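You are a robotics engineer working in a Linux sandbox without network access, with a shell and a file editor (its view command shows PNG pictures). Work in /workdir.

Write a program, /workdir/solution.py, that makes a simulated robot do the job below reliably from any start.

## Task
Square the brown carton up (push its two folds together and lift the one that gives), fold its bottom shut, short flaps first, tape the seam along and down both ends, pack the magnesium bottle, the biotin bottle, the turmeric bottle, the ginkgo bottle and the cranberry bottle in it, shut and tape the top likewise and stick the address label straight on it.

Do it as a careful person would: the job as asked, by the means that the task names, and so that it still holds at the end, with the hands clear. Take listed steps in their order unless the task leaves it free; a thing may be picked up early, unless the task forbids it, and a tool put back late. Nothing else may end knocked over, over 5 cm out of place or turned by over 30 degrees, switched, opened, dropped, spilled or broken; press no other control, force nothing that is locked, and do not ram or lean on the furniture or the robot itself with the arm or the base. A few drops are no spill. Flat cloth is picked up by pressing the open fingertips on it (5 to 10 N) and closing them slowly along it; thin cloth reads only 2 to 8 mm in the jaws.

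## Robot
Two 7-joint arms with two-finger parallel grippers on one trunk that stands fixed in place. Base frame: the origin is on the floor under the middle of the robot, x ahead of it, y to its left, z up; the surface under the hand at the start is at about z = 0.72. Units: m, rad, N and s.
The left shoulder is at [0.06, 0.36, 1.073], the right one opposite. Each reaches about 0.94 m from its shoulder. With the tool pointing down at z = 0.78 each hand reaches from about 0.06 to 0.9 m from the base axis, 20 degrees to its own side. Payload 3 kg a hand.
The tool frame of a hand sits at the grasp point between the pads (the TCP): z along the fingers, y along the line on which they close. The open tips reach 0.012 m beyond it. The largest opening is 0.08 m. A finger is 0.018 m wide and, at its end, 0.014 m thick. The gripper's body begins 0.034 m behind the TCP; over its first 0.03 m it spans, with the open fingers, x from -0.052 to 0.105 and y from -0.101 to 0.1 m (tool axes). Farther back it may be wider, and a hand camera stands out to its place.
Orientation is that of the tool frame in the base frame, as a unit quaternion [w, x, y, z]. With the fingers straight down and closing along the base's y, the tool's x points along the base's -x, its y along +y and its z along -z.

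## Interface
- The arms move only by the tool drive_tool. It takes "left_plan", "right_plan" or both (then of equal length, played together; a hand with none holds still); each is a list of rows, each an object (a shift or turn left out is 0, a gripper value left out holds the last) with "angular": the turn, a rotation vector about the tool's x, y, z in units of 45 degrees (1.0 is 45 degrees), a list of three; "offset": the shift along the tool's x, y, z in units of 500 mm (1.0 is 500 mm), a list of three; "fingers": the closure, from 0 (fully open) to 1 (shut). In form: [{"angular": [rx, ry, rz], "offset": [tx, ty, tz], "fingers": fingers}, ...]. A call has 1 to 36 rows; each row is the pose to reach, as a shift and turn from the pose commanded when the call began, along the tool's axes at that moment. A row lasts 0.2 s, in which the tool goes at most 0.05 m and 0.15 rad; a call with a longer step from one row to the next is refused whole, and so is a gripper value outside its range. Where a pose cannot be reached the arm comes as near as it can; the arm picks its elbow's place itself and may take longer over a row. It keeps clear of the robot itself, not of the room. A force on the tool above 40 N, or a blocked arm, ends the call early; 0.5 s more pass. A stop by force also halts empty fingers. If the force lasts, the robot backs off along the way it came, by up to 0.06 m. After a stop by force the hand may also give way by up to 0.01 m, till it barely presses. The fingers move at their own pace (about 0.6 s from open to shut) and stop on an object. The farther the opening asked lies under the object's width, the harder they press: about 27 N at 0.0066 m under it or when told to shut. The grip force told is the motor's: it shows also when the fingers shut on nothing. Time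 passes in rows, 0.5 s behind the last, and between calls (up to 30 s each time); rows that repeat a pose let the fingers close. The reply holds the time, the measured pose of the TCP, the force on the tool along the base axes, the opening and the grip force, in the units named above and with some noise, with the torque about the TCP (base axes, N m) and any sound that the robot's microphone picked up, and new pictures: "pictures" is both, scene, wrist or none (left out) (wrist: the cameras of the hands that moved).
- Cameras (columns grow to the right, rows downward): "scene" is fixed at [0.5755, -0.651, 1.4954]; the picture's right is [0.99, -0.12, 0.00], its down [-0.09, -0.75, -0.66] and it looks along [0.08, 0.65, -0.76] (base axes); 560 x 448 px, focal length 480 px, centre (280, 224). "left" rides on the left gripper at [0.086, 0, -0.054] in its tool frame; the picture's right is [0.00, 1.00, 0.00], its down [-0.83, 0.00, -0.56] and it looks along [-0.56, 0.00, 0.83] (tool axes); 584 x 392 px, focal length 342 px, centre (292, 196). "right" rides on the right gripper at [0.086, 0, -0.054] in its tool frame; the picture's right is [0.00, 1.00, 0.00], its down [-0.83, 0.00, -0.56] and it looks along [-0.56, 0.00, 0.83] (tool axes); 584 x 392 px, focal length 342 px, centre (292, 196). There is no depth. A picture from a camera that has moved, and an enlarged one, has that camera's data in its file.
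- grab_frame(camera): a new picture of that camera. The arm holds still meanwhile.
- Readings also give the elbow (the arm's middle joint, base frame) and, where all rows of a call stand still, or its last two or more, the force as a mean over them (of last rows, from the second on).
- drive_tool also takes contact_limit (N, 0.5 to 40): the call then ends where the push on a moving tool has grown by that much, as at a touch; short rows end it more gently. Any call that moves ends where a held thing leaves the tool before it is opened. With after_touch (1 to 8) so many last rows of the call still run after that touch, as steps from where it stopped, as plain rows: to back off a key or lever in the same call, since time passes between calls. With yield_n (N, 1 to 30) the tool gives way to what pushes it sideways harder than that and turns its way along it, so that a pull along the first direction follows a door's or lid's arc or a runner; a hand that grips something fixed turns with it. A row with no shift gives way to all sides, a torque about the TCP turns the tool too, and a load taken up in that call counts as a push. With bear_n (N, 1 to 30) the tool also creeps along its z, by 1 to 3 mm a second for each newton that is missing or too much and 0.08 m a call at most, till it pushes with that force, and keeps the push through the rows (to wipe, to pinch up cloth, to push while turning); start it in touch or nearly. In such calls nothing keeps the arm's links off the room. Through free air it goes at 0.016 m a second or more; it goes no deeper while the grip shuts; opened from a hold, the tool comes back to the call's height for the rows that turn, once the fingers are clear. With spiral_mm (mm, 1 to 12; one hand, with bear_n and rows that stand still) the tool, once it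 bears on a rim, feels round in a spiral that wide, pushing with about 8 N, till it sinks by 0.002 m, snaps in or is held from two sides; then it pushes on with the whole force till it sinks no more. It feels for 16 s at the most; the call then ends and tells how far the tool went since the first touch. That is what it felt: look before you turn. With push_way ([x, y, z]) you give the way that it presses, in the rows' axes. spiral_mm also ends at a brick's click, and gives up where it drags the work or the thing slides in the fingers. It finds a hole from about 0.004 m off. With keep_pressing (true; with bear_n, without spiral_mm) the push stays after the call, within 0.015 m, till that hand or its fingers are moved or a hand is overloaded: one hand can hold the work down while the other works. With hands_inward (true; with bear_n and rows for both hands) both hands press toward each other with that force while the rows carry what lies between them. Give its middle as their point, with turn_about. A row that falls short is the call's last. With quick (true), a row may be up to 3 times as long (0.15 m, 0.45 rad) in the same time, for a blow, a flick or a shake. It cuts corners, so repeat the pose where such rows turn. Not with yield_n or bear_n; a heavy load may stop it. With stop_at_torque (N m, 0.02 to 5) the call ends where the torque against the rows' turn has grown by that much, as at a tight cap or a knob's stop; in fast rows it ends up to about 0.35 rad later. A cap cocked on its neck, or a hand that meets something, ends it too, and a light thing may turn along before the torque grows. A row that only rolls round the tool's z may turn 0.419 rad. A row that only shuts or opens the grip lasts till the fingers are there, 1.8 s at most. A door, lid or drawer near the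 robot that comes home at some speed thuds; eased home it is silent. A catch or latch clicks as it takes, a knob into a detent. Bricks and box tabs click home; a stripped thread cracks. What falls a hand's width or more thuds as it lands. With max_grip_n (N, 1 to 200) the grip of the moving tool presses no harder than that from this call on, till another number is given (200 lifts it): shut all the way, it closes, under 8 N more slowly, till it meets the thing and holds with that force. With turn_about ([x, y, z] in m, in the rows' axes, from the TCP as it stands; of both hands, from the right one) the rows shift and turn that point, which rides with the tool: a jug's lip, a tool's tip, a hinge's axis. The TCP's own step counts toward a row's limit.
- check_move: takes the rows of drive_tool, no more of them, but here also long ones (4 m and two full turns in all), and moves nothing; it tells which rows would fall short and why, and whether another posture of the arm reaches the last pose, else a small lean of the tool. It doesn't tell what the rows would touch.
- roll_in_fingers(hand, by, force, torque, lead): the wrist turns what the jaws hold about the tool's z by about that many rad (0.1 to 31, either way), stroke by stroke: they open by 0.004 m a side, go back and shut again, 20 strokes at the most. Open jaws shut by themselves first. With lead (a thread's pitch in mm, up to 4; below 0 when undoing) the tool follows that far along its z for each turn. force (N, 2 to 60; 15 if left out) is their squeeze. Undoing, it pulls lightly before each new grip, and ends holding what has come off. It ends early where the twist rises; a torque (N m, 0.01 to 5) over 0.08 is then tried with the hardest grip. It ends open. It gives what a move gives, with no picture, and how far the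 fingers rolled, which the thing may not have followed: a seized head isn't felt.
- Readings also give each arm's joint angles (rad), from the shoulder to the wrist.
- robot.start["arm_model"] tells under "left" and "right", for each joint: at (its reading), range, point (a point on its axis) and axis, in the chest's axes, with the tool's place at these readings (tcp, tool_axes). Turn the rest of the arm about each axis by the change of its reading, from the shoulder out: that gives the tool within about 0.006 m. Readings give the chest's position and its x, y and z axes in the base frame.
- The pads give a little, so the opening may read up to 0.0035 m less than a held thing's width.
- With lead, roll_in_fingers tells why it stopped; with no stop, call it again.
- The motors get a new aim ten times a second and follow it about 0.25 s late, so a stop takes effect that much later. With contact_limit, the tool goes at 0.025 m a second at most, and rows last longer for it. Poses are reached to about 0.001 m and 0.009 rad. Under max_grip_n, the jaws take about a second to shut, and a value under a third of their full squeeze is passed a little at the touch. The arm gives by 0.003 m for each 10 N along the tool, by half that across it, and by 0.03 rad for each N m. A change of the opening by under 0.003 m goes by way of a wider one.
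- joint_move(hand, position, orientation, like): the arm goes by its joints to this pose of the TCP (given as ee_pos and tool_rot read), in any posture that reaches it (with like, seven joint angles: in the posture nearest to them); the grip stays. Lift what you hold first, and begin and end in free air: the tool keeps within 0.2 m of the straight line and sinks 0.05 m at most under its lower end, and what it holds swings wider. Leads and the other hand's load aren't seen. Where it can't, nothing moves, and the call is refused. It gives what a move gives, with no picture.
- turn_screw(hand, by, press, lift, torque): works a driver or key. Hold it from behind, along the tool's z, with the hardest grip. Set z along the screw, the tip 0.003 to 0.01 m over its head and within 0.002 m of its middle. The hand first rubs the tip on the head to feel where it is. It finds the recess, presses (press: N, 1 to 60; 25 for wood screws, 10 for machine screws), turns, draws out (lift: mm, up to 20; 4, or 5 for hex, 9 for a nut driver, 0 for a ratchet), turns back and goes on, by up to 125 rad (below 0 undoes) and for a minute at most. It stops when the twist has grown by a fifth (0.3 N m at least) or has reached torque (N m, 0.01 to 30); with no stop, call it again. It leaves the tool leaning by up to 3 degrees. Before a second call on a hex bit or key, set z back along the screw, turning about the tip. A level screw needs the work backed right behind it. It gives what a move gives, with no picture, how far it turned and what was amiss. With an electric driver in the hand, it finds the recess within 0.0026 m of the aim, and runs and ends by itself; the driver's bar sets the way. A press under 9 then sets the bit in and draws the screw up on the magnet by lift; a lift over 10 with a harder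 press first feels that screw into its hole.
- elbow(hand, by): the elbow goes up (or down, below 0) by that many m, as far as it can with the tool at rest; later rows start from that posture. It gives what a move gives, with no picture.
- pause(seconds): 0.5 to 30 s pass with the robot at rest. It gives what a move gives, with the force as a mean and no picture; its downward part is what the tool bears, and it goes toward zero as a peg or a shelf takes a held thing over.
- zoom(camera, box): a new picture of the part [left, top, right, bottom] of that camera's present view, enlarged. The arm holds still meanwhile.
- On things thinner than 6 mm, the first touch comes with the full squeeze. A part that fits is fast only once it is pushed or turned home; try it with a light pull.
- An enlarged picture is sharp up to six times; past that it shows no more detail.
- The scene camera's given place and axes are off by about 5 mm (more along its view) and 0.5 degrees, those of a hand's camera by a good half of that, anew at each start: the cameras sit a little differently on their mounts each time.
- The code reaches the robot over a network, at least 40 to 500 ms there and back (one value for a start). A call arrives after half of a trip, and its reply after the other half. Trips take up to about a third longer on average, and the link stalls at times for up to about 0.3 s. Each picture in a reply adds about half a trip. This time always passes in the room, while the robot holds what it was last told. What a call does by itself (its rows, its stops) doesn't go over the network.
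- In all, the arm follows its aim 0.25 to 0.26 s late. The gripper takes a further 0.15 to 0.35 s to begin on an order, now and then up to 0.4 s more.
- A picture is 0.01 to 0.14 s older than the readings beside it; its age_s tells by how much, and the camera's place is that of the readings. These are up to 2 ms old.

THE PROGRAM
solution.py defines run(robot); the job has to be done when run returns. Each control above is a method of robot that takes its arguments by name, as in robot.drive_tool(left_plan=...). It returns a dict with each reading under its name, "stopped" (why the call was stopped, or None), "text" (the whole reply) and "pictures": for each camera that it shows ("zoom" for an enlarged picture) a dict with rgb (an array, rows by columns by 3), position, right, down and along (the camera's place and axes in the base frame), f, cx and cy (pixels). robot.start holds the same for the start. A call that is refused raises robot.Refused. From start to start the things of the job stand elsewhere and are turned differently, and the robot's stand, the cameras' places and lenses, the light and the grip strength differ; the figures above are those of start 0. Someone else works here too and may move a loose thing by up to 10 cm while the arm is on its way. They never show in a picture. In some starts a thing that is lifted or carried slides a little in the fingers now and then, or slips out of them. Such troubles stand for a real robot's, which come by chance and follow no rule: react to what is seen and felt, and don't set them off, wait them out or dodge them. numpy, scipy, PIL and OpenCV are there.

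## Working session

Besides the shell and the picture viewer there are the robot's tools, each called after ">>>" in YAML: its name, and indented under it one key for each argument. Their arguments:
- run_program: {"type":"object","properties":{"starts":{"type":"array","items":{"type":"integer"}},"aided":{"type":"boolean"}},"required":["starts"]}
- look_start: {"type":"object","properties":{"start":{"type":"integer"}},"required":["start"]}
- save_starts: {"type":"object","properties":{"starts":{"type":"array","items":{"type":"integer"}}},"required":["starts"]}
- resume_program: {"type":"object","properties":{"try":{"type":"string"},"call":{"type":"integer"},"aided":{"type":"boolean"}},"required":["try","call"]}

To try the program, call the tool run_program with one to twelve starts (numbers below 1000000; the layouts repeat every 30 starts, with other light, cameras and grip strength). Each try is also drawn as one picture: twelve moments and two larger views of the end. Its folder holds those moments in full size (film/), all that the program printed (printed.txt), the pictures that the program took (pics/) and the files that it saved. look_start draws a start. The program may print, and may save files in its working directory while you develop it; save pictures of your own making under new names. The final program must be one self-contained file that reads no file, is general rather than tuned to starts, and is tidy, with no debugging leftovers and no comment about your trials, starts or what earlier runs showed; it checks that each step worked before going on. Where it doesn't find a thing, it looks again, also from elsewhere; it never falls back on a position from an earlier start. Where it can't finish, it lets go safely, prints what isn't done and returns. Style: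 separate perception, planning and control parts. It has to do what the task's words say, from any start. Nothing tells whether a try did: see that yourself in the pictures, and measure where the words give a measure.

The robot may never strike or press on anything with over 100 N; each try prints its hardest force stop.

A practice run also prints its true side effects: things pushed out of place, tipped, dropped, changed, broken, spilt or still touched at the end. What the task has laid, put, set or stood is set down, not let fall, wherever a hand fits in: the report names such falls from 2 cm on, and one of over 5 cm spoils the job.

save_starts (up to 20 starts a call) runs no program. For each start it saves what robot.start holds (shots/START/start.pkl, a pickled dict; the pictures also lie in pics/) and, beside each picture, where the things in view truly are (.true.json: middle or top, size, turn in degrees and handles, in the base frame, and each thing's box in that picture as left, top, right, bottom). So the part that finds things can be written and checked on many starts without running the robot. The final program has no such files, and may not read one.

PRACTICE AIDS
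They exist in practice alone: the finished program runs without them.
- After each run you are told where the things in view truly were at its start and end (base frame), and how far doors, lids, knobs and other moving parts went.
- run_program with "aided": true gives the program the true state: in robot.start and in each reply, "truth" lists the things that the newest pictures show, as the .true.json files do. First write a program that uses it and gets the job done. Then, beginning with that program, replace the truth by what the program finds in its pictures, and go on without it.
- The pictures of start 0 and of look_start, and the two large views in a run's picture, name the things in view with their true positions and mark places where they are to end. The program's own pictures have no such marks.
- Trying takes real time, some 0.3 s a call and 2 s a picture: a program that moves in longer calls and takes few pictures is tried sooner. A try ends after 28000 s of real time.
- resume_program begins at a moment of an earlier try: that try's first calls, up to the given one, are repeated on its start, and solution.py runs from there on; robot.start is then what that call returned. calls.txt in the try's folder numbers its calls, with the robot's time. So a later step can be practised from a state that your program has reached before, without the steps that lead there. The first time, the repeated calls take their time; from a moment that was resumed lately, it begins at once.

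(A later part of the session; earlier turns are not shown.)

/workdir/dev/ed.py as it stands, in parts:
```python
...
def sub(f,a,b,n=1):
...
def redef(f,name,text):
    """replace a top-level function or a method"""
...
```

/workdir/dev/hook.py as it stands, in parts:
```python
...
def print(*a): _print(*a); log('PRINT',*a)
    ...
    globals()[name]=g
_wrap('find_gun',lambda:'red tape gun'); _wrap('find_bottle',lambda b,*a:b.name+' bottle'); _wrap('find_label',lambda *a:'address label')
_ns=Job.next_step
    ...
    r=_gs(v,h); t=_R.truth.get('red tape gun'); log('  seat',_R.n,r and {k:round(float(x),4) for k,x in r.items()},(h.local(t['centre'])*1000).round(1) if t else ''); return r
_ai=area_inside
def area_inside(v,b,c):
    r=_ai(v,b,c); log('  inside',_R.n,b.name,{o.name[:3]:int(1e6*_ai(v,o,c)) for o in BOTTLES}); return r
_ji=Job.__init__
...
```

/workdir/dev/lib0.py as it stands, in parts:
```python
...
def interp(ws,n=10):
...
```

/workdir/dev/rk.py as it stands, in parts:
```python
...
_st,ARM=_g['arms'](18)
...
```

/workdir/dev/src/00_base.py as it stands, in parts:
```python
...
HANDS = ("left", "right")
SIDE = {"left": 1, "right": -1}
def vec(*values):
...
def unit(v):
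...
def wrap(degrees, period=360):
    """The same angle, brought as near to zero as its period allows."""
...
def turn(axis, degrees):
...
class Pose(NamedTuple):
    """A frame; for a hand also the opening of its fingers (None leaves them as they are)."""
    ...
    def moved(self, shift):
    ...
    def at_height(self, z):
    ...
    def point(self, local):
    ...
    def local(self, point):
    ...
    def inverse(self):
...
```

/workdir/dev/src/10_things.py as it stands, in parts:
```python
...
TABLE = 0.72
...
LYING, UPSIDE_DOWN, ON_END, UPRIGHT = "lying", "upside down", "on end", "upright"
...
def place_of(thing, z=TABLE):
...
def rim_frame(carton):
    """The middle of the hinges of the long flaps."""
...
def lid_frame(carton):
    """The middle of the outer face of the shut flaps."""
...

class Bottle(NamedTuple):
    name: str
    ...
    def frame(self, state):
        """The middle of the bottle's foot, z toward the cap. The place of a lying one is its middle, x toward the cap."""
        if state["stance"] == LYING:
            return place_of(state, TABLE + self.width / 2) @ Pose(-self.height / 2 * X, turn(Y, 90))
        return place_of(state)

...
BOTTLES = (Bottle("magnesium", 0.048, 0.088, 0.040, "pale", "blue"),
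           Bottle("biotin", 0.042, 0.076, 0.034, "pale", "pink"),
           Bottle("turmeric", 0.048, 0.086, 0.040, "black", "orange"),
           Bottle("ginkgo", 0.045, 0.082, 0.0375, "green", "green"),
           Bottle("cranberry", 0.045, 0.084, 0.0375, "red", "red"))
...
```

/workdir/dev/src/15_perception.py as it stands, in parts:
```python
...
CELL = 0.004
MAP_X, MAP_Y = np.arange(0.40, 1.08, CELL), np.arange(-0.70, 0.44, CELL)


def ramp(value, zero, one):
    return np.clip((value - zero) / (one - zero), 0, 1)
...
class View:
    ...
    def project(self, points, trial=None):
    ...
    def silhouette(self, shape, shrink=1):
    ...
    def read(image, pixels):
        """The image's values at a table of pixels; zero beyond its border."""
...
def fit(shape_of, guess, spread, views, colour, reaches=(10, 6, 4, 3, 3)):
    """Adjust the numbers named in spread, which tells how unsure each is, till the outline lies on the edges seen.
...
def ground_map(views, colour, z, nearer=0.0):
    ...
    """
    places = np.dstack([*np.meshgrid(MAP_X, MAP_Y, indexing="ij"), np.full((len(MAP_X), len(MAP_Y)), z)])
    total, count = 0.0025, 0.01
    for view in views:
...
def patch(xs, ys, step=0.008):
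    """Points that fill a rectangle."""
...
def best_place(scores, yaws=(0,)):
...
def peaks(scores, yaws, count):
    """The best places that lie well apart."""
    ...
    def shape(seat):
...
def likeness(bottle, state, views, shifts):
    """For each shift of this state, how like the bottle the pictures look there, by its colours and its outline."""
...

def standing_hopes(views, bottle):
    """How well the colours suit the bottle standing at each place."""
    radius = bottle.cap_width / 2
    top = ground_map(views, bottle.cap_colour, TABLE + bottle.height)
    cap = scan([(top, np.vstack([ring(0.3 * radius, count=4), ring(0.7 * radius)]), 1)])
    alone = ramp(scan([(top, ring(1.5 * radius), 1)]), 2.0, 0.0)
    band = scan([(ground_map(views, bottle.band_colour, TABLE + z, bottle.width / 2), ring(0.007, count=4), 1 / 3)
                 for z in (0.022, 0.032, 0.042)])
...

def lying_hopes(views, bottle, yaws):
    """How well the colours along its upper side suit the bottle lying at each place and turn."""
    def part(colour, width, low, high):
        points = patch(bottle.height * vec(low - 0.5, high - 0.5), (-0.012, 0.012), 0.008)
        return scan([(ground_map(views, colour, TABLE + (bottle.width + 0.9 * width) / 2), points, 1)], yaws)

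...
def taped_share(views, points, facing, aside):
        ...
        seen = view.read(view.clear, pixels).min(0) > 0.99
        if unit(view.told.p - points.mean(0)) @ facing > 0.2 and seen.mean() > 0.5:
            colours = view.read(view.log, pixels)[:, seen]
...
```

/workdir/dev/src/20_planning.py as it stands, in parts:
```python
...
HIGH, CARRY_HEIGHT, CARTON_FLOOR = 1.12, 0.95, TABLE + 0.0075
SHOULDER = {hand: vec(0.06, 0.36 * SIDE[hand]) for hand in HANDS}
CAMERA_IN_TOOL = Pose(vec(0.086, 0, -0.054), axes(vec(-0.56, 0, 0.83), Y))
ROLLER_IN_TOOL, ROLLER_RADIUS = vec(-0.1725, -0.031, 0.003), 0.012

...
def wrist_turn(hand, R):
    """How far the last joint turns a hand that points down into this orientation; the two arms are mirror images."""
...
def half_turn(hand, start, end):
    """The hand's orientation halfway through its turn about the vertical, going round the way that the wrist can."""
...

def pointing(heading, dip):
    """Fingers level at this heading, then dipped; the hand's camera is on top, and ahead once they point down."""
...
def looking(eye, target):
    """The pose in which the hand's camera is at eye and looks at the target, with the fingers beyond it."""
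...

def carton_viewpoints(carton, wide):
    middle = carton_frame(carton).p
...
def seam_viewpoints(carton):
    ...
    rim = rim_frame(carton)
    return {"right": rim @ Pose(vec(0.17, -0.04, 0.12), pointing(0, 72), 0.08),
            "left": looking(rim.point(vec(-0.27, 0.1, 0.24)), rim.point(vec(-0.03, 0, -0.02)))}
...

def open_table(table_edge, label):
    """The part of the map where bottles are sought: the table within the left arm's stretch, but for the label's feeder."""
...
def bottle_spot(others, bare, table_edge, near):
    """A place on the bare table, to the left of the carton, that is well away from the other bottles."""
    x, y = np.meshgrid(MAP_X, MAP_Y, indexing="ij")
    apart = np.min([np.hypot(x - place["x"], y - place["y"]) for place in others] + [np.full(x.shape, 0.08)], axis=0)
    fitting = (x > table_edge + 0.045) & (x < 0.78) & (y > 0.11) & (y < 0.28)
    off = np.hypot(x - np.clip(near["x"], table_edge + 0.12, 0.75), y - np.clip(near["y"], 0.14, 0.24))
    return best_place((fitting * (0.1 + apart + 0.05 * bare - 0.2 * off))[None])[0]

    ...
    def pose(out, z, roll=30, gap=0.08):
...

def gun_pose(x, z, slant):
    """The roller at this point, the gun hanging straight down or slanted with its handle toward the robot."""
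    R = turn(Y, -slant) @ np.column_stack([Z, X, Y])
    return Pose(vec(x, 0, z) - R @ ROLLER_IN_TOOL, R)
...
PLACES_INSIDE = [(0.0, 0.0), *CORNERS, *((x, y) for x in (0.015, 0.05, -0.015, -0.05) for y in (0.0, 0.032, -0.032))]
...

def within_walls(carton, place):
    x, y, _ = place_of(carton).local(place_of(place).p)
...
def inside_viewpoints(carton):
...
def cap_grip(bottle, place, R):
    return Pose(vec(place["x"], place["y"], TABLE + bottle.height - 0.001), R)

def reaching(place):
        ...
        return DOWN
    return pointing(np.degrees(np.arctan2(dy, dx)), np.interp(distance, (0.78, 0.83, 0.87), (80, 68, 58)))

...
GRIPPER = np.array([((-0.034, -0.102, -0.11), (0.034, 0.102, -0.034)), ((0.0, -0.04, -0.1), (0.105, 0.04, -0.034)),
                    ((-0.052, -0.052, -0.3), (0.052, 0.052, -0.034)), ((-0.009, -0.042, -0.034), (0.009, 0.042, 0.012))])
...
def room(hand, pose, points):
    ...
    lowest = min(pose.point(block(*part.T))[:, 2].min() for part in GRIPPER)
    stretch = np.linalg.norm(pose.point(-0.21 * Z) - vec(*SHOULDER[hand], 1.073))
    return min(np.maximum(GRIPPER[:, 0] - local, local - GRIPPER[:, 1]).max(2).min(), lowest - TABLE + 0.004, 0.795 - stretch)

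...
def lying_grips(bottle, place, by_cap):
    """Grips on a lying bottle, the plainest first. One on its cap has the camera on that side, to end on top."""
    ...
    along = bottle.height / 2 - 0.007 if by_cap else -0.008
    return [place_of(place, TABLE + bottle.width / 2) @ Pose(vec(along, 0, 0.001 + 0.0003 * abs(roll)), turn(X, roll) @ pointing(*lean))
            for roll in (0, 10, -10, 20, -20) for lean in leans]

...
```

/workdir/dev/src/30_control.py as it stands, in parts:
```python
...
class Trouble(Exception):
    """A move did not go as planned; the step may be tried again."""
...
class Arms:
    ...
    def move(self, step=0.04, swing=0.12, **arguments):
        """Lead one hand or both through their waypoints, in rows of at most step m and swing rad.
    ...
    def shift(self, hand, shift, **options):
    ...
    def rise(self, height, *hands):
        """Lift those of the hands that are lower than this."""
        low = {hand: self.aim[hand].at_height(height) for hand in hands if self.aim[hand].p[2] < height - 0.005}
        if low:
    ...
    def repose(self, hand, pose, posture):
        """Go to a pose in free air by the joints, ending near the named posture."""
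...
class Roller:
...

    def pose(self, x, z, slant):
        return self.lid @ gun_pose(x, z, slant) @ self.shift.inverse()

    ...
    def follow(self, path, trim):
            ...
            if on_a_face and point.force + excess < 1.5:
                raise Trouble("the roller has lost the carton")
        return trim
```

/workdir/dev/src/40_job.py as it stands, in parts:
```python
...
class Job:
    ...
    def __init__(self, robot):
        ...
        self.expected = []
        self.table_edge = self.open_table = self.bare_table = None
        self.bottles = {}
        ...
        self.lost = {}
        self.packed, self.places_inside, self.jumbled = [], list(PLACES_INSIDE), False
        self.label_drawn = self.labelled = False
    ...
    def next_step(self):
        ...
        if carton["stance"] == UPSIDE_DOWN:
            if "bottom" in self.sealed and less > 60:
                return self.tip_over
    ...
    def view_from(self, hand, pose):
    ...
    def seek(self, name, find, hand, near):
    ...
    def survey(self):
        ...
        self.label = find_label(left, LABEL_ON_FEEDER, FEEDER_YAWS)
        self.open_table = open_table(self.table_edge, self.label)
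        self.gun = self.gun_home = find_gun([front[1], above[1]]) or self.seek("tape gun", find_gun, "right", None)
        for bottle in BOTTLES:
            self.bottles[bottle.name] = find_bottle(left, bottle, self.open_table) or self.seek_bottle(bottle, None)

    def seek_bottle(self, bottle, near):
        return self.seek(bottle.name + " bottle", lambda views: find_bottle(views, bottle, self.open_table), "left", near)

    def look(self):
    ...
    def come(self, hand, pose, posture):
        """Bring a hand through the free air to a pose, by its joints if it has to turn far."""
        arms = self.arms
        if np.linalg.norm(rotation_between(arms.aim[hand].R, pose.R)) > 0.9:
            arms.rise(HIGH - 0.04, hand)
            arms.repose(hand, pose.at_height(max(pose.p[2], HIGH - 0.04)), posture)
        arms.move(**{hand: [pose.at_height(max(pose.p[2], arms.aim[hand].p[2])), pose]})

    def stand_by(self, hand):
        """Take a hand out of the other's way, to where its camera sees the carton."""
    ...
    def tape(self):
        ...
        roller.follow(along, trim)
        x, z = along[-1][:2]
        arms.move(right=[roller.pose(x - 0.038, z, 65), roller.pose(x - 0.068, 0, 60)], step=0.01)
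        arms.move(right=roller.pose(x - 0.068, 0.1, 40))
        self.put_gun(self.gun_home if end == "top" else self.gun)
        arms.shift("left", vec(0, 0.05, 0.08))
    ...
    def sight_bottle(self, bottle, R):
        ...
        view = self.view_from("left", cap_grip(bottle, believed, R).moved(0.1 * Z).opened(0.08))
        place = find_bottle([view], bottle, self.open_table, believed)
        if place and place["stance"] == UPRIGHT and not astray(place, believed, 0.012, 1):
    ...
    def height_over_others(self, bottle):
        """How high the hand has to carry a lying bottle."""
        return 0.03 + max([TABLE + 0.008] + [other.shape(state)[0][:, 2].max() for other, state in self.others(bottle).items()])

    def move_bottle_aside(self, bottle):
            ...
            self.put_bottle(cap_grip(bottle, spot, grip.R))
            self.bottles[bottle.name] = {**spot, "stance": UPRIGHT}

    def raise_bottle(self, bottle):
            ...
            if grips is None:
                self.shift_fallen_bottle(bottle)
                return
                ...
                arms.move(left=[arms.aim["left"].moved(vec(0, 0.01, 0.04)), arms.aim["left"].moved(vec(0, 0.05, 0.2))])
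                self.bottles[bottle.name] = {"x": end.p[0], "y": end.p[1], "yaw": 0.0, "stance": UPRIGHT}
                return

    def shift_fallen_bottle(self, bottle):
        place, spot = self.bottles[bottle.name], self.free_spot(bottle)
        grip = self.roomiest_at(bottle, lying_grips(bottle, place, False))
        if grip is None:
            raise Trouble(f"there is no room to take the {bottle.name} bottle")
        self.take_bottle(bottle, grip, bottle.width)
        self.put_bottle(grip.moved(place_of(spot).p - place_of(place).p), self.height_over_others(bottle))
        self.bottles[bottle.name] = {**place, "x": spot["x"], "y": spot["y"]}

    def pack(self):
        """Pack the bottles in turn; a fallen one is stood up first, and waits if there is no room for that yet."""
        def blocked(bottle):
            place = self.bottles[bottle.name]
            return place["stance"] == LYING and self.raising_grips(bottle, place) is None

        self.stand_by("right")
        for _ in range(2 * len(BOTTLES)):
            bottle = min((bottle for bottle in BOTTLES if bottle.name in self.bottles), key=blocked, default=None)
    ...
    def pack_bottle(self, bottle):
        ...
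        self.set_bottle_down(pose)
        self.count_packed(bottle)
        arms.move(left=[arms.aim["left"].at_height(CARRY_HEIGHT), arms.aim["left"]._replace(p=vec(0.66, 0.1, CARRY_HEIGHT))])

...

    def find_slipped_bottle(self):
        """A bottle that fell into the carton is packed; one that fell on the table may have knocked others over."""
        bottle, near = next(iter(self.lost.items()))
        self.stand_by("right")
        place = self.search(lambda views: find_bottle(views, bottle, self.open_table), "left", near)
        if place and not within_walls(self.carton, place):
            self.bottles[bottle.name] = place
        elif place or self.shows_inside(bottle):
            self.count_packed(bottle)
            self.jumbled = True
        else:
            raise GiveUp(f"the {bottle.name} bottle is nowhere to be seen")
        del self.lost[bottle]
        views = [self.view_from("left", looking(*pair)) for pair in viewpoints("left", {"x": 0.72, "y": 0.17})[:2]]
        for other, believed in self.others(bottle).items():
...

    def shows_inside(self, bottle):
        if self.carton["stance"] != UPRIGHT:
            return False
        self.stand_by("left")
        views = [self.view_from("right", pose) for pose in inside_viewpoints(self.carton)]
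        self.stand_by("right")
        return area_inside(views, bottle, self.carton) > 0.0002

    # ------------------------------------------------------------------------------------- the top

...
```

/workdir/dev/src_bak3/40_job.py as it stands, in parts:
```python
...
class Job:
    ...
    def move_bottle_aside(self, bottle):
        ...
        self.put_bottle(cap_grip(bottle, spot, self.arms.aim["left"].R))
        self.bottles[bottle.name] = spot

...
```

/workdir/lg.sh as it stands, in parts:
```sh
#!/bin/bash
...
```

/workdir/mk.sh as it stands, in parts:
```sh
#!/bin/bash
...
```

```bash
cd /workdir; for s in 47 91 96 44; do grep -B1 -A2 "tape:1799" runs/080_start$s/trace.txt | tail -4 | sed 's/F\[[^]]*\] g[0-9.]*//; s/drive //; s/  */ /g' | cut -c1-100; done;  grep -B1 -A2 "tape:1799" runs/080_start98/trace.txt | head -4 | sed 's/F\[[^]]*\] g[0-9.]*//; s/drive //; s/  */ /g' | cut -c1-100; ./lg.sh 080_start98 120 | grep -A3 -e "STEP spread" -e "STEP shut_top" -e "STEP stand" -e INJECT| grep -e see -e STEP -e INJ; python3 -c "
exec(open('/workdir/dev/rk.py').read()); print(ARM['right'].lim.T)"
```

```text
474 988 follow:1309 R [ 0.353 -0.111 0.859] q[-0.4 0.4 0.5 2.7 1.7 1.4 -1.3] | 
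475 991 tape:1799 R [ 0.303 -0.109 0.955] q[-0.3 -0.2 0.6 3. 1.9 1.6 -0.8] | heard: snap
476 993 tape:1800 R [ 0.351 -0.11 1.093] q[ 0.2 -0.6 -0. 2.9 1.7 1.3 0.1] | 
477 1000 put_gun:1745 R [ 0.747 -0.45 0.835] q[ 0. 0.7 -0.2 1.6 0.2 0.8 -0.4] | 
517 818 follow:1309 R [ 0.354 -0.126 0.855] q[-0.2 0.4 0.3 2.8 1.7 1.4 -1.3] | 
518 820 tape:1799 R [ 0.307 -0.129 0.946] q[ 0.1 -0.1 0.1 3. 1.8 1.5 -0.8] | right hand out of reach
519 822 tape:1800 R [ 0.352 -0.127 1.084] q[ 0.6 -0.6 -0.4 3. 1.6 1.1 0.1] | 
520 828 put_gun:1745 R [ 0.703 -0.43 0.833] q[ 0.4 0.7 -0.6 1.8 0.6 0.8 -0.6] | 
490 864 follow:1309 R [ 0.353 -0.124 0.858] q[-0.2 0.4 0.3 2.7 1.7 1.4 -1.3] | 
491 867 tape:1799 R [ 0.301 -0.123 0.957] q[-0.2 -0.2 0.3 3. 1.8 1.6 -0.8] | heard: snap
492 869 tape:1800 R [ 0.351 -0.125 1.095] q[ 0.3 -0.6 -0.2 2.9 1.6 1.3 0.1] | 
493 876 put_gun:1745 R [ 0.709 -0.411 0.837] q[ 0.3 0.7 -0.4 1.8 0.3 0.7 -0.4] | 
585 1151 follow:1309 R [ 0.348 -0.121 0.858] q[-0.2 0.4 0.3 2.7 1.6 1.4 -1.3] | 
586 1155 tape:1799 R [ 0.299 -0.12 0.957] q[-0.2 -0.1 0.4 3. 1.7 1.6 -0.8] | heard: snap
587 1156 tape:1800 R [ 0.346 -0.121 1.095] q[-0.2 -0.6 0.3 2.9 1.7 1.7 0.1] | 
588 1163 put_gun:1745 R [ 0.749 -0.451 0.837] q[-0.3 0.8 0.2 1.6 -0.1 0.8 -0.2] | 
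223 397 follow:1309 R [ 0.378 -0.129 0.932] q[-0.5 0.2 0.6 2.8 1.7 1.4 -1.1] | 
224 401 tape:1799 R [ 0.331 -0.131 1.028] q[-0.4 -0.5 0.6 3. 1.8 1.7 -0.5] | heard: snap
225 402 tape:1800 R [ 0.379 -0.131 1.166] q[-0.4 -0.7 0.4 2.8 1.7 1.7 0.3] | 
226 409 put_gun:1745 R [ 0.809 -0.422 0.832] q[-0.3 1. 0.3 1.2 -0.3 1. -0.4] | 
STEP stand_upright call 263 t=476
  see 278 upright x=0.624 y=-0.122 yaw=-1 c92 r-2 f-2 l-1 n-0 sup 0.88 err [-0. -1.  0.] -1
STEP spread_flaps call 278 t=507
  see 288 upright x=0.624 y=-0.120 yaw=-1 c91 r-84 f-1 l-85 n-1 sup 0.91 err [ 1. -1.  0.] -0
STEP pack call 288 t=534
INJECT 297 magnesium [0.605 0.104 0.95 ]
  see 306 upright x=0.624 y=-0.120 yaw=-1 c91 r-84 f-1 l-85 n-1 sup 0.89 err [ 1. -1.  0.] 0
STEP find_slipped_bottle call 306 t=558
INJECT 378 cranberry [0.729 0.036 0.95 ]
  see 387 upright x=0.623 y=-0.117 yaw=-2 c92 r-85 f-1 l-84 n-2 sup 0.90 err [ 0. -1. -1.] -0
STEP find_slipped_bottle call 387 t=694
STEP shut_top call 474 t=843
  see 500 upright x=0.620 y=-0.130 yaw=-7 c92 r90 f88 l90 n88 sup 0.99 err [-2.  1.  0.] -0
[[-2.862 -1.728 -2.862  0.105 -2.862 -0.576 -3.648]
 [ 2.862  1.728  2.862  3.037  2.862  3.124  2.077]]
```

```bash
cd /workdir; cat > /tmp/e1.py <<'E'
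exec(open('/workdir/dev/ed.py').read())
# 1 tape check
sub(P,'and seen.mean() > 0.5:','and seen.mean() > 0.2:')
sub(L,'Pose(vec(0.17, -0.04, 0.12), pointing(0, 72), 0.08)','Pose(vec(0.17, -0.025, 0.12), pointing(0, 72), 0.08)')
sub(J,'self.sealed and less > 60','self.sealed and less > 56',0)
# 2 bottles on a floor
sub(T,'''        """The middle of the bottle's foot, z toward the cap. The place of a lying one is its middle, x toward the cap."""
        if state["stance"] == LYING:
            return place_of(state, TABLE + self.width / 2) @ Pose(-self.height / 2 * X, turn(Y, 90))
        return place_of(state)''','''        """The middle of the bottle's foot, z toward the cap. The place of a lying one is its middle, x toward the cap."""
        if state["stance"] == LYING:
            return place_of(state, state["floor"] + self.width / 2) @ Pose(-self.height / 2 * X, turn(Y, 90))
        return place_of(state, state["floor"])''')
sub(T,'''class Bottle(NamedTuple):''','''def standing_at(x, y, floor=TABLE):
    """The state of an upright bottle."""
    return {"stance": UPRIGHT, "x": x, "y": y, "yaw": 0.0, "floor": floor}


class Bottle(NamedTuple):''')
sub(P,'def standing_hopes(views, bottle):','def standing_hopes(views, bottle, floor):')
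sub(P,'bottle.cap_colour, TABLE + bottle.height)','bottle.cap_colour, floor + bottle.height)')
sub(P,'bottle.band_colour, TABLE + z,','bottle.band_colour, floor + z,')
sub(P,'def lying_hopes(views, bottle, yaws):','def lying_hopes(views, bottle, floor, yaws):')
sub(P,'colour, TABLE + (bottle.width + 0.9','colour, floor + (bottle.width + 0.9')
redef(P,'find_bottle','''
def find_bottle(views, bottle, floors, near=None):
    """Colours tell where the bottle may stand or lie; a closer comparison tells at which of these places it does.

    For each height on which it may rest, floors gives that part of the map.
    """
    yaws, shifts = np.arange(-180, 180, 10), patch((-0.014, 0.014), (-0.014, 0.014), 0.002) @ np.eye(2, 3)
    trials, found = [near] * bool(near), []
    for floor, part in floors.items():
        trials += [standing_at(place["x"], place["y"], floor) for place in peaks(part * standing_hopes(views, bottle, floor), (0,), 5)]
        trials += [{**place, "yaw": wrap(place["yaw"] + turned), "stance": LYING, "floor": floor}
                   for place in peaks(part * lying_hopes(views, bottle, floor, yaws), yaws, 3) for turned in (-15, 0, 15, 165, 180, 195)]
    for trial in trials:
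        scores = likeness(bottle, trial, views, shifts)
        dx, dy, _ = shifts[np.argmax(scores)]
        found.append((scores.max(), {**trial, "x": trial["x"] + dx, "y": trial["y"] + dy}))
    score, place = max(found, key=lambda entry: entry[0])
    spread = {"x": 0.005, "y": 0.005, **({"yaw": 8.0} if place["stance"] == LYING else {})}
    place, support = fit(bottle.shape, place, spread, views, None, (4, 3))
    return place if score > 0.3 and support > 0.4 else None
''')
redef(P,'area_inside','''
def area_inside(views, bottle, carton, known):
    """The most that a view shows of a colour of the bottle through the carton's opening, but for the known shapes in it."""
    step, areas = 0.002, []
    xs, ys = np.meshgrid(np.arange(-0.1, 0.1, step), np.arange(-0.07, 0.07, step))
    opening = rim_frame(carton).point(np.dstack([xs, ys, 0 * xs]))
    for view in views:
        unknown = view.clear * (1 - cv2.dilate(view.silhouette(known), np.ones((13, 13))) if known else 1)
        for colour in (bottle.band_colour, bottle.cap_colour):
            shown = view.read((view.colour(colour) - view.colour("card")) * unknown, view.project(opening)) > 0.5
            areas.append(cv2.morphologyEx(shown.astype(np.uint8), cv2.MORPH_OPEN, np.ones((5, 5))).sum() * step ** 2)
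    return max(areas)
''')
sub(P,'''def ramp(value''','''MAP = np.dstack([*np.meshgrid(MAP_X, MAP_Y, indexing="ij"), np.zeros((len(MAP_X), len(MAP_Y)))])


def ramp(value''')
sub(P,'''np.arange(-0.70, 0.44, CELL)


MAP =''','''np.arange(-0.70, 0.44, CELL)
MAP =''')
sub(P,'''    places = np.dstack([*np.meshgrid(MAP_X, MAP_Y, indexing="ij"), np.full((len(MAP_X), len(MAP_Y)), z)])
''','''    places = MAP + z * Z
''')
redef(L,'open_table','''
def bottle_floors(table_edge, label, carton):
    """Where a bottle may rest within the left arm's stretch: on the table, clear of feeder and carton, or on a spread flap."""
    table = (MAP[..., 0] > table_edge) & (np.linalg.norm(MAP[..., :2] - SHOULDER["left"], axis=2) < 0.94)
    if label:
        x, y, _ = np.moveaxis(place_of(label).local(MAP), 2, 0)
        table &= (x < -0.045) | (np.abs(y) > 0.065)
    if carton["stance"] != UPRIGHT:
        return {TABLE: table}
    x, y, _ = np.moveaxis(place_of(carton).local(MAP), 2, 0)
    return {TABLE: table & ((np.abs(x) > 0.115) | (y > 0.085)),
            lid_frame(carton).p[2]: (np.abs(x) < 0.11) & (y > 0.07) & (y < 0.16)}
''')
sub(L,'''    x, y = np.meshgrid(MAP_X, MAP_Y, indexing="ij")
    apart''','''    x, y = MAP[..., 0], MAP[..., 1]
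    apart''')
sub(L,'''    return best_place((fitting * (0.1 + apart + 0.05 * bare - 0.2 * off))[None])[0]''','''    place, _ = best_place((fitting * (0.1 + apart + 0.05 * bare - 0.2 * off))[None])
    return standing_at(place["x"], place["y"])''')
redef(L,'within_walls','')
sub(L,'Pose(vec(place["x"], place["y"], TABLE + bottle.height - 0.001), R)','Pose(vec(place["x"], place["y"], place["floor"] + bottle.height - 0.001), R)')
sub(L,'np.interp(distance, (0.78, 0.83, 0.87), (80, 68, 58))','np.interp(distance, (0.78, 0.83, 0.87, 0.9, 0.94), (80, 68, 57, 46, 30))')
sub(L,'''    return [place_of(place, TABLE + bottle.width / 2) @ Pose(vec(along, 0, 0.001 + 0.0003 * abs(roll)), turn(X, roll) @ pointing(*lean))
''','''    middle = place_of(place, place["floor"] + bottle.width / 2)
    return [middle @ Pose(vec(along, 0, 0.001 + 0.0003 * abs(roll)), turn(X, roll) @ pointing(*lean))
''')
# 4 stretch
sub(L,'''def pointing(heading, dip):''','''def wrist_from_shoulder(hand, pose):
    return pose.point(-0.21 * Z) - vec(*SHOULDER[hand], SHOULDER_HEIGHT)


def within_stretch(hand, pose):
    """The pose, drawn level toward the shoulder if the arm would have to be nearly straight for it."""
    wrist = wrist_from_shoulder(hand, pose)
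    beyond = np.hypot(*wrist[:2]) - np.sqrt((STRETCH - 0.015) ** 2 - wrist[2] ** 2)
    return pose.moved(-max(beyond, 0) * unit(wrist * (X + Y)))


def pointing(heading, dip):''')
sub(L,'''SHOULDER = {hand: vec(0.06, 0.36 * SIDE[hand]) for hand in HANDS}
''','''SHOULDER = {hand: vec(0.06, 0.36 * SIDE[hand]) for hand in HANDS}
SHOULDER_HEIGHT, STRETCH = 1.073, 0.795
''')
sub(L,'''    stretch = np.linalg.norm(pose.point(-0.21 * Z) - vec(*SHOULDER[hand], 1.073))
    return min(np.maximum(GRIPPER[:, 0] - local, local - GRIPPER[:, 1]).max(2).min(), lowest - TABLE + 0.004, 0.795 - stretch)''','''    slack = STRETCH - np.linalg.norm(wrist_from_shoulder(hand, pose))
    return min(np.maximum(GRIPPER[:, 0] - local, local - GRIPPER[:, 1]).max(2).min(), lowest - TABLE + 0.004, slack)''')
sub(J,'''            arms.repose(hand, pose.at_height(max(pose.p[2], HIGH - 0.04)), posture)
        arms.move(**{hand: [pose.at_height(max(pose.p[2], arms.aim[hand].p[2])), pose]})''','''            arms.repose(hand, within_stretch(hand, pose.at_height(max(pose.p[2], HIGH - 0.04))), posture)
        arms.move(**{hand: [within_stretch(hand, pose.at_height(max(pose.p[2], arms.aim[hand].p[2]))), pose]})''')
sub(C,'''low = {hand: self.aim[hand].at_height(height) for hand''','''low = {hand: within_stretch(hand, self.aim[hand].at_height(height)) for hand''')
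# 5 retreat
sub(C,'''    def pose(self, x, z, slant):
        return self.lid @ gun_pose(x, z, slant) @ self.shift.inverse()''','''    def pose(self, x, z, slant, yaw=0.0):
        return self.lid @ gun_pose(x, z, slant, yaw) @ self.shift.inverse()''')
sub(L,'''def gun_pose(x, z, slant):''','''def gun_pose(x, z, slant, yaw=0.0):''')
sub(L,'''    R = turn(Y, -slant) @ np.column_stack([Z, X, Y])''','''    R = turn(Z, yaw) @ turn(Y, -slant) @ np.column_stack([Z, X, Y])''')
sub(J,'''        x, z = along[-1][:2]
        arms.move(right=[roller.pose(x - 0.038, z, 65), roller.pose(x - 0.068, 0, 60)], step=0.01)
        arms.move(right=roller.pose(x - 0.068, 0.1, 40))
''','''        roller.tear_off(along[-1])
''')
sub(C,'''                raise Trouble("the roller has lost the carton")
        return trim
''','''                raise Trouble("the roller has lost the carton")
        return trim

    def tear_off(self, point):
        """Draw the gun off the near wall till the tape snaps on its blade, swinging the wrist away from the shoulder."""
        self.arms.move(right=self.pose(point.x - 0.038, point.z, 65, 4), step=0.01)
        self.arms.move(right=self.pose(point.x - 0.068, 0, 60, 16), step=0.01)
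        self.arms.move(right=self.pose(point.x - 0.068, 0.1, 45, 22))


''')
# job
sub(J,'self.table_edge = self.open_table = self.bare_table = None','self.table_edge = self.bare_table = None')
sub(J,'''        self.open_table = open_table(self.table_edge, self.label)
''','')
sub(J,'self.packed, self.places_inside, self.jumbled = [], ','self.packed, self.places_inside, self.jumbled = {}, ')
sub(J,'find_bottle(left, bottle, self.open_table) or','self.find_bottle(left, bottle) or')
sub(J,'''        return self.seek(bottle.name + " bottle", lambda views: find_bottle(views, bottle, self.open_table), "left", near)
''','''        return self.seek(bottle.name + " bottle", lambda views: self.find_bottle(views, bottle), "left", near)

    def find_bottle(self, views, bottle, near=None):
        return find_bottle(views, bottle, bottle_floors(self.table_edge, self.label, self.carton), near)
''')
sub(J,'find_bottle([view], bottle, self.open_table, believed)','self.find_bottle([view], bottle, believed)')
redef(L,'viewpoints','''
def viewpoints(place):
    """Two poses from which a hand's camera looks at a place."""
    target = vec(place["x"], place["y"], place.get("floor", TABLE))
    return [looking(vec(min(target[0] - 0.22, 0.64), target[1] + aside, 1.1), target) for aside in (0.1, -0.1)]
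''')
redef(J,'search','''
    def views_of(self, hand, place):
        return [self.view_from(hand, pose) for pose in viewpoints(place)]

    def search(self, find, hand, near):
        """Look for a thing where it is thought to be, then all over the table; a find from afar is checked from nearby."""
        for target in [near] * bool(near) + [{"x": 0.75, "y": y * SIDE[hand]} for y in (0.15, 0.36, -0.05)]:
            found = find(self.views_of(hand, target))
            if found and np.hypot(found["x"] - target["x"], found["y"] - target["y"]) > 0.06:
                found = find(self.views_of(hand, found))
            if found:
                return found
        return None
''')
redef(J,'find_slipped_bottle','''
    def find_slipped_bottle(self):
        """A bottle that fell into the carton is packed; one that fell beside it may have knocked others over."""
        bottle, near = next(iter(self.lost.items()))
        if self.carton["stance"] == UPRIGHT and self.shows_inside(bottle):
            self.count_packed(bottle, None)
        else:
            self.stand_by("right")
            self.bottles[bottle.name] = self.seek_bottle(bottle, near)
            views = self.views_of("left", {"x": 0.72, "y": 0.17})
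            for other, believed in self.others(bottle).items():
                self.bottles[other.name] = self.find_bottle(views, other, believed) or believed
        del self.lost[bottle]
''')
redef(J,'shows_inside','''
    def shows_inside(self, bottle):
        self.stand_by("left")
        views = [self.view_from("right", pose) for pose in inside_viewpoints(self.carton)]
        rim = place_of(self.carton)
        known = [solid for other in BOTTLES if self.packed.get(other.name)
                 for solid in other.shape(standing_at(*rim.point((*self.packed[other.name], 0))[:2], CARTON_FLOOR))]
        return area_inside(views, bottle, self.carton, known) > 0.00025
''')
redef(J,'count_packed','''
    def count_packed(self, bottle, place):
        """Note the bottle's place in the carton, which is not known of one that fell in."""
        self.packed[bottle.name] = place
        del self.bottles[bottle.name], self.places_inside[0]
''')
sub(J,'''        self.count_packed(bottle)
        arms.move(left=[arms.aim["left"].at_height''','''        self.count_packed(bottle, self.places_inside[0])
        arms.move(left=[arms.aim["left"].at_height''')
sub(J,'self.packed, self.places_inside, self.jumbled = {}, list(PLACES_INSIDE), False','self.packed, self.places_inside = {}, list(PLACES_INSIDE)')
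sub(J,'''        arms = self.arms
        way = [arms.aim["left"].at_height(CARRY_HEIGHT), pose.at_height(CARRY_HEIGHT)]
        arms.move(left=way + [pose.moved((0.1 if self.jumbled else 0.012) * Z)], step=0.035)
        return not (self.jumbled and arms''','''        arms, jumbled = self.arms, None in self.packed.values()
        way = [arms.aim["left"].at_height(CARRY_HEIGHT), pose.at_height(CARRY_HEIGHT)]
        arms.move(left=way + [pose.moved((0.1 if jumbled else 0.012) * Z)], step=0.035)
        return not (jumbled and arms''')
sub(J,'self.bottles[bottle.name] = {**spot, "stance": UPRIGHT}','self.bottles[bottle.name] = spot')
sub(J,'{"x": end.p[0], "y": end.p[1], "yaw": 0.0, "stance": UPRIGHT}','standing_at(*end.p[:2])')
sub(J,'''        return 0.03 + max([TABLE + 0.008] + [other''','''        floor = self.bottles[bottle.name]["floor"]
        return 0.03 + max([floor + 0.008] + [other''')
# 3 shift with a turn
redef(J,'shift_fallen_bottle','''
    def shift_fallen_bottle(self, bottle):
        """Lay the bottle on a free spot, turned no farther than is needed to stand it up from there."""
        arms, place, spot = self.arms, self.bottles[bottle.name], self.free_spot(bottle)
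        grip = self.roomiest_at(bottle, lying_grips(bottle, place, False))
        if grip is None:
            raise Trouble(f"there is no room to take the {bottle.name} bottle")
        goals = [{**spot, "stance": LYING, "yaw": wrap(place["yaw"] + turned)} for turned in sorted(range(-180, 180, 20), key=abs)]
        ends = [bottle.frame(goal) @ bottle.frame(place).inverse() @ grip for goal in goals]
        fitting = [(goal, end) for goal, end in zip(goals, ends) if -195 < wrist_turn("left", end.R) < 85 and self.roomiest_at(bottle, [end])]
        goal, end = next((pair for pair in fitting if self.raising_grips(bottle, pair[0])), (goals[0], ends[0]))
        self.take_bottle(bottle, grip, bottle.width)
        height = self.height_over_others(bottle)
        arms.move(left=[grip.at_height(height), Pose(end.p, half_turn("left", grip.R, end.R)).at_height(height)], step=0.035)
        self.put_bottle(end, height)
        self.bottles[bottle.name] = goal
''')
E
python3 /tmp/e1.py; grep -n "open_table\|jumbled\|within_walls\|viewpoints(" dev/src/*.py | cut -c1-150; sed -i 's/^def area_inside(v,b,c):/def area_inside(v,b,c,k):/; s/r=_ai(v,b,c); log/r=_ai(v,b,c,k); log/; s/_ai(v,o,c))/_ai(v,o,c,k))/; s/for o in BOTTLES}); return r/for o in BOTTLES},_R.truth.get(b.name+" bottle",{}).get("centre")); return r/' dev/hook.py; ./mk.sh "dict()"; grep -h -A14 "INJECT.*gun" runs/080_start*/log.txt | grep -v "^  see" | cut -c1-110 | head -24
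```

```text
dev/src/20_planning.py:70:def carton_viewpoints(carton, wide):
dev/src/20_planning.py:82:def seam_viewpoints(carton):
dev/src/20_planning.py:89:def viewpoints(place):
dev/src/20_planning.py:378:def inside_viewpoints(carton):
dev/src/40_job.py:102:        return [self.view_from(hand, pose) for pose in viewpoints(place)]
dev/src/40_job.py:146:            poses = carton_viewpoints(guesses[0], wide)
dev/src/40_job.py:504:        poses = seam_viewpoints(self.carton)
dev/src/40_job.py:685:        arms, jumbled = self.arms, None in self.packed.values()
dev/src/40_job.py:687:        arms.move(left=way + [pose.moved((0.1 if jumbled else 0.012) * Z)], step=0.035)
dev/src/40_job.py:688:        return not (jumbled and arms.move(left=pose.moved(0.008 * Z), step=0.005, contact_limit=4))
dev/src/40_job.py:710:        views = [self.view_from("right", pose) for pose in inside_viewpoints(self.carton)]
2308 solution.py
INJECT 465 gun [ 0.776 -0.35   0.877]
PRINT Trying again: injected
STEP fetch_gun call 478 t=962 wall 1250
  find_gun 484 red tape gun x=0.766 y=-0.363 yaw=-93 err [-2.  0.]
  find_gun 488 red tape gun x=0.769 y=-0.362 yaw=-92 err [1. 1.]
  seat 496 {'aside': 0.0012, 'sink': -0.0015, 'pivot': -2.7063} [-27.7  17.6   2.6]
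STEP shut_top call 507 t=1010 wall 1296
  find_gun 524 red tape gun x=0.770 y=-0.427 yaw=9 
  seat 532 {'aside': 0.0018, 'sink': 0.002, 'pivot': 0.2904} [-27.4  17.9   3.1]
  seat 535 {'aside': 0.0009, 'sink': 0.0025, 'pivot': -0.1425} [-27.1  17.7   3.7]
  roll 538 6 6 [ 3. -1.  1.] grip 35
  roll 544 12 10 [ 0. -1. -4.] grip 36
```

```bash
cd /workdir; ls; wc -l dev/src/*.py; cat mk.sh; cat dev/hook.py; ls runs | tail -20
```

```text
__pycache__
dev
lg.sh
mk.sh
mont.py
pics
runs
shots
show.sh
solution.py
start0
tools_montage.py
tr.sh
viz
   106 dev/src/00_base.py
   141 dev/src/10_things.py
   439 dev/src/15_perception.py
   486 dev/src/20_planning.py
   180 dev/src/30_control.py
   844 dev/src/40_job.py
  2196 total
#!/bin/bash
# mk.sh final | mk.sh "{cfg}"
cd /workdir
if [ "$1" = final ]; then cat dev/src/*.py > solution.py
else (cat dev/src/*.py; echo "_CFG=${1:-dict()}"; cat dev/hook.py; [ -n "$2" ] && cat $2) > solution.py; fi
python3 -m pyflakes solution.py 2>/dev/null | head; python3 -m py_compile solution.py; wc -l solution.py

# ---- dev hook
import pickle as _pk, os as _os, time as _time, traceback as _tb, json as _json
from PIL import Image as _Im
_L=open('log.txt','w')
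_print=print
def log(*a): _print(*a,file=_L,flush=True)
def print(*a): _print(*a); log('PRINT',*a)
np.set_printoptions(precision=3,suppress=True,linewidth=200)
class _Rob:
    def __init__(s,r): s._r=r; s.n=0; s.start=r.start; s.Refused=r.Refused; s.truth={}; s.t=0; s.C=open('trace.txt','w')
    def __getattr__(s,k):
        f=getattr(s._r,k)
        def g(**kw):
            fr=[x for x in _tb.extract_stack() if x.name in Job.__dict__ or x.name in Roller.__dict__]
            where='%s:%d'%(fr[-1].name,fr[-1].lineno) if fr else ''
            try: r=f(**kw)
            except s.Refused as e: log('REFUSED',where,str(e)[:200]); raise
            s.n+=1; s.t=r.get('time_s',s.t)
            if r.get('truth'): s.truth={t['name']:t for t in r['truth']}
            if 'left_ee_pos' in r:
                ex=[l for l in r['text'].split('\n') if not l.startswith(('left_','right_','time_s','chest','stops so far','left joints','right joints','pictures'))]
                print_=lambda *a:_print(*a,file=s.C,flush=True)
                print_(s.n,'%.0f'%s.t,k[:5],where,*['%s %s F%s g%.4f q%s'%(h[0].upper(),np.round(r[h+'_ee_pos'],4),np.round(r[h+'_wrist_force'],1),r[h+'_finger_gap'],np.round(r[h+'_joint angles'],1)) for h in HANDS if h+'_plan' in kw or kw.get('hand')==h],'|',' '.join(ex)[:260])
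                ex=[l for l in ex if 'as much as was asked' not in l and l not in('heard: rip','heard: rip, rip')]
                if ex and k=='drive_tool': log('  TEXT',s.n,where,' '.join(ex)[:260])
            return r
        return g
def _fmt(c): return ' '.join('%s=%s'%(k,v if isinstance(v,str) else '%.3f'%v if k in 'xyz' else '%.0f'%v) for k,v in c.items()) if c else str(c)
_view=Job.view
def _v(s,hand):
    v=_view(s,hand); r=s.arms.robot; _Im.fromarray(v.rgb.astype(np.uint8)).save('v%03d.png'%r.n)
    _pk.dump(dict(told=tuple(v.told),f=v.focal,c=v.centre,hand=hand,grey=v.camera.grey,mount=v.camera.mount,hands={h:tuple(s.arms.pose(h).opened(s.arms.gap(h))) for h in HANDS},truth=r.truth,carton=s.carton,expected=s.expected),open('v%03d.pkl'%r.n,'wb'))
    return v
Job.view=_v
_tc=track_carton
def track_carton(views,guesses):
    c,sup=_tc(views,guesses); T=_R.truth
    tr=' '.join(sorted('%s=%.0f'%(''.join(w[0] for w in n.split()[2:]),t['now']) for n,t in T.items() if 'now' in t and abs(t['now'])>2.5 and 'carton' in n))
    k=T.get('brown carton'); e=''
    if k and c:
        F=carton_frame(c); d=min((F.point(vec(s*WIDTH/2*cos(c['corner']),s*(WIDTH/2*sin(c['corner'])+CARD/2),0))-k['centre'] for s in (1,-1)),key=np.linalg.norm); e='err %s %.0f'%((d*1000).round(0),wrap(c['yaw']-k['yaw'],90))
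    log('  see',_R.n,_fmt(c).replace('stance=',''),'sup %.2f'%sup,e,tr); return c,sup
def _wrap(name,tn):
    f=globals()[name]
    def g(views,*a):
        r=f(views,*a); t=_R.truth.get(tn(*a)); log('  '+name,_R.n,tn(*a),_fmt(r),'err %s'%((vec(r['x'],r['y'])-t['centre'][:2])*1000).round(0) +(' tilt %.0f'%t['tilt'] if t.get('tilt',0)>20 else '') if r and t else t and (t['centre'],t.get('tilt')) or ''); return r
    globals()[name]=g
_wrap('find_gun',lambda:'red tape gun'); _wrap('find_bottle',lambda b,*a:b.name+' bottle'); _wrap('find_label',lambda *a:'address label')
_ns=Job.next_step
def _plain(o):
    if isinstance(o,Pose): return ('POSE',)+tuple(o)
    if isinstance(o,Camera): return ('CAM',o.__dict__)
    if isinstance(o,Bottle): return ('BOT',o.name)
    if isinstance(o,dict): return {(('BOT',k.name) if isinstance(k,Bottle) else k):_plain(v) for k,v in o.items()}
    return o
def _rich(o):
    if isinstance(o,tuple) and o and isinstance(o[0],str):
        if o[0]=='POSE': return Pose(*o[1:])
        if o[0]=='CAM': c=Camera(o[1]['hand']); c.__dict__.update(o[1]); return c
        if o[0]=='BOT': return next(b for b in BOTTLES if b.name==o[1])
    if isinstance(o,dict): return {_rich(k):_rich(v) for k,v in o.items()}
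    return o
def _n(s):
    st=_ns(s); r=s.arms.robot; nm=st and st.__name__
    log('STEP',nm,'call',r.n,'t=%.0f'%r.t,'wall %.0f'%(_time.time()-_T0))
    _pk.dump({k:_plain(v) for k,v in s.__dict__.items() if k!='arms'},open('state%d.pkl'%r.n,'wb'))
    if nm in _CFG.get('stop',[]) or max(s.tries.values(),default=0)>_CFG.get('maxtries',99) or s.tries.get('trouble',0)>_CFG.get('maxtrouble',99): raise SystemError
    return st
Job.next_step=_n
_ra=Roller.follow
def _r(s,path,trim):
    n=_R.n; trim=_ra(s,path,trim); log('  roll',n,_R.n-n,len(path),(trim*1000).round(0),'grip %.0f'%s.arms.reply['right_grasp_force']); return trim
Roller.follow=_r
_gs=find_gun_seat
def find_gun_seat(v,h):
    r=_gs(v,h); t=_R.truth.get('red tape gun'); log('  seat',_R.n,r and {k:round(float(x),4) for k,x in r.items()},(h.local(t['centre'])*1000).round(1) if t else ''); return r
_ai=area_inside
def area_inside(v,b,c,k):
    r=_ai(v,b,c,k); log('  inside',_R.n,b.name,{o.name[:3]:int(1e6*_ai(v,o,c,k)) for o in BOTTLES},_R.truth.get(b.name+" bottle",{}).get("centre")); return r
_ji=Job.__init__
def _i(s,r):
    global _J; _J=s; _ji(s,r); s.arms.rng=np.random.default_rng(int(1e4*abs(r.start['left_ee_pos'][0]+r.start['right_ee_pos'][1]))+_CFG.get('seed',0)); s.arms.fuse=None; s.arms.last=None; s.arms.made=Counter()
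Job.__init__=_i
_dr=Arms._drive
def _d(s,rows,opt):
    h=next((h for h in HANDS if _J.in_hand[h]),None); held=h and _J.in_hand[h]
    if held!=s.last:
        s.last=held; s.fuse=None
        if held:
            kind='gun' if held=='gun' else 'bottle'; p,top,most=_CFG.get(kind,(0,0,0))
            if (kind=='bottle' or _J.carton['stance'] in _CFG.get('gunat',(UPRIGHT,))) and s.made[kind]<most and s.rng.random()<p: s.fuse=int(s.rng.integers(*top)); s.made[kind]+=1
    if s.fuse is not None and h in rows:
        if s.fuse<len(rows[h]) and not opt:
            k=max(s.fuse,1); s.fuse=None; R=rows[h][:k+2]; R=R[:k]+[p.opened(.08) for p in R[k:] or R[-1:]]
            _dr(s,{h:R},opt); log('INJECT',_R.n,held if held=='gun' else held.name,s.aim[h].p); _dr(s,{h:[s.aim[h].moved(.03*Z)]},{}); _dr(s,{h:[s.aim[h].opened(0)]},{}); raise Trouble('injected')
        s.fuse-=len(rows[h])
    return _dr(s,rows,opt)
Arms._drive=_d
_run=run
def run(robot):
    global _R,_T0
    _R=_Rob(robot); _T0=_time.time()
    if _CFG.get('state'):
        def sv(s):
            s.__dict__.update(_rich(_pk.load(open(_CFG['state'],'rb')))); s.tries=Counter(); _R.n=_CFG.get('n',int(_CFG['state'].split('state')[-1][:-4])); exec(_CFG.get('pre',''),{**globals(),'s':s})
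        Job.survey=sv
    try: _run(_R)
    except SystemError: log('STOPPED by dev')
    except Exception: log(_tb.format_exc()[-1500:]); raise
    log('END t=%.0f calls %d wall %.0f'%(_R.t,_R.n,_time.time()-_T0))
079_start55
079_start90
079_start91
079_start92
079_start93
079_start94
079_start96
079_start97
080_start42
080_start44
080_start47
080_start50
080_start90
080_start91
080_start93
080_start94
080_start96
080_start97
080_start98
080_start99
```

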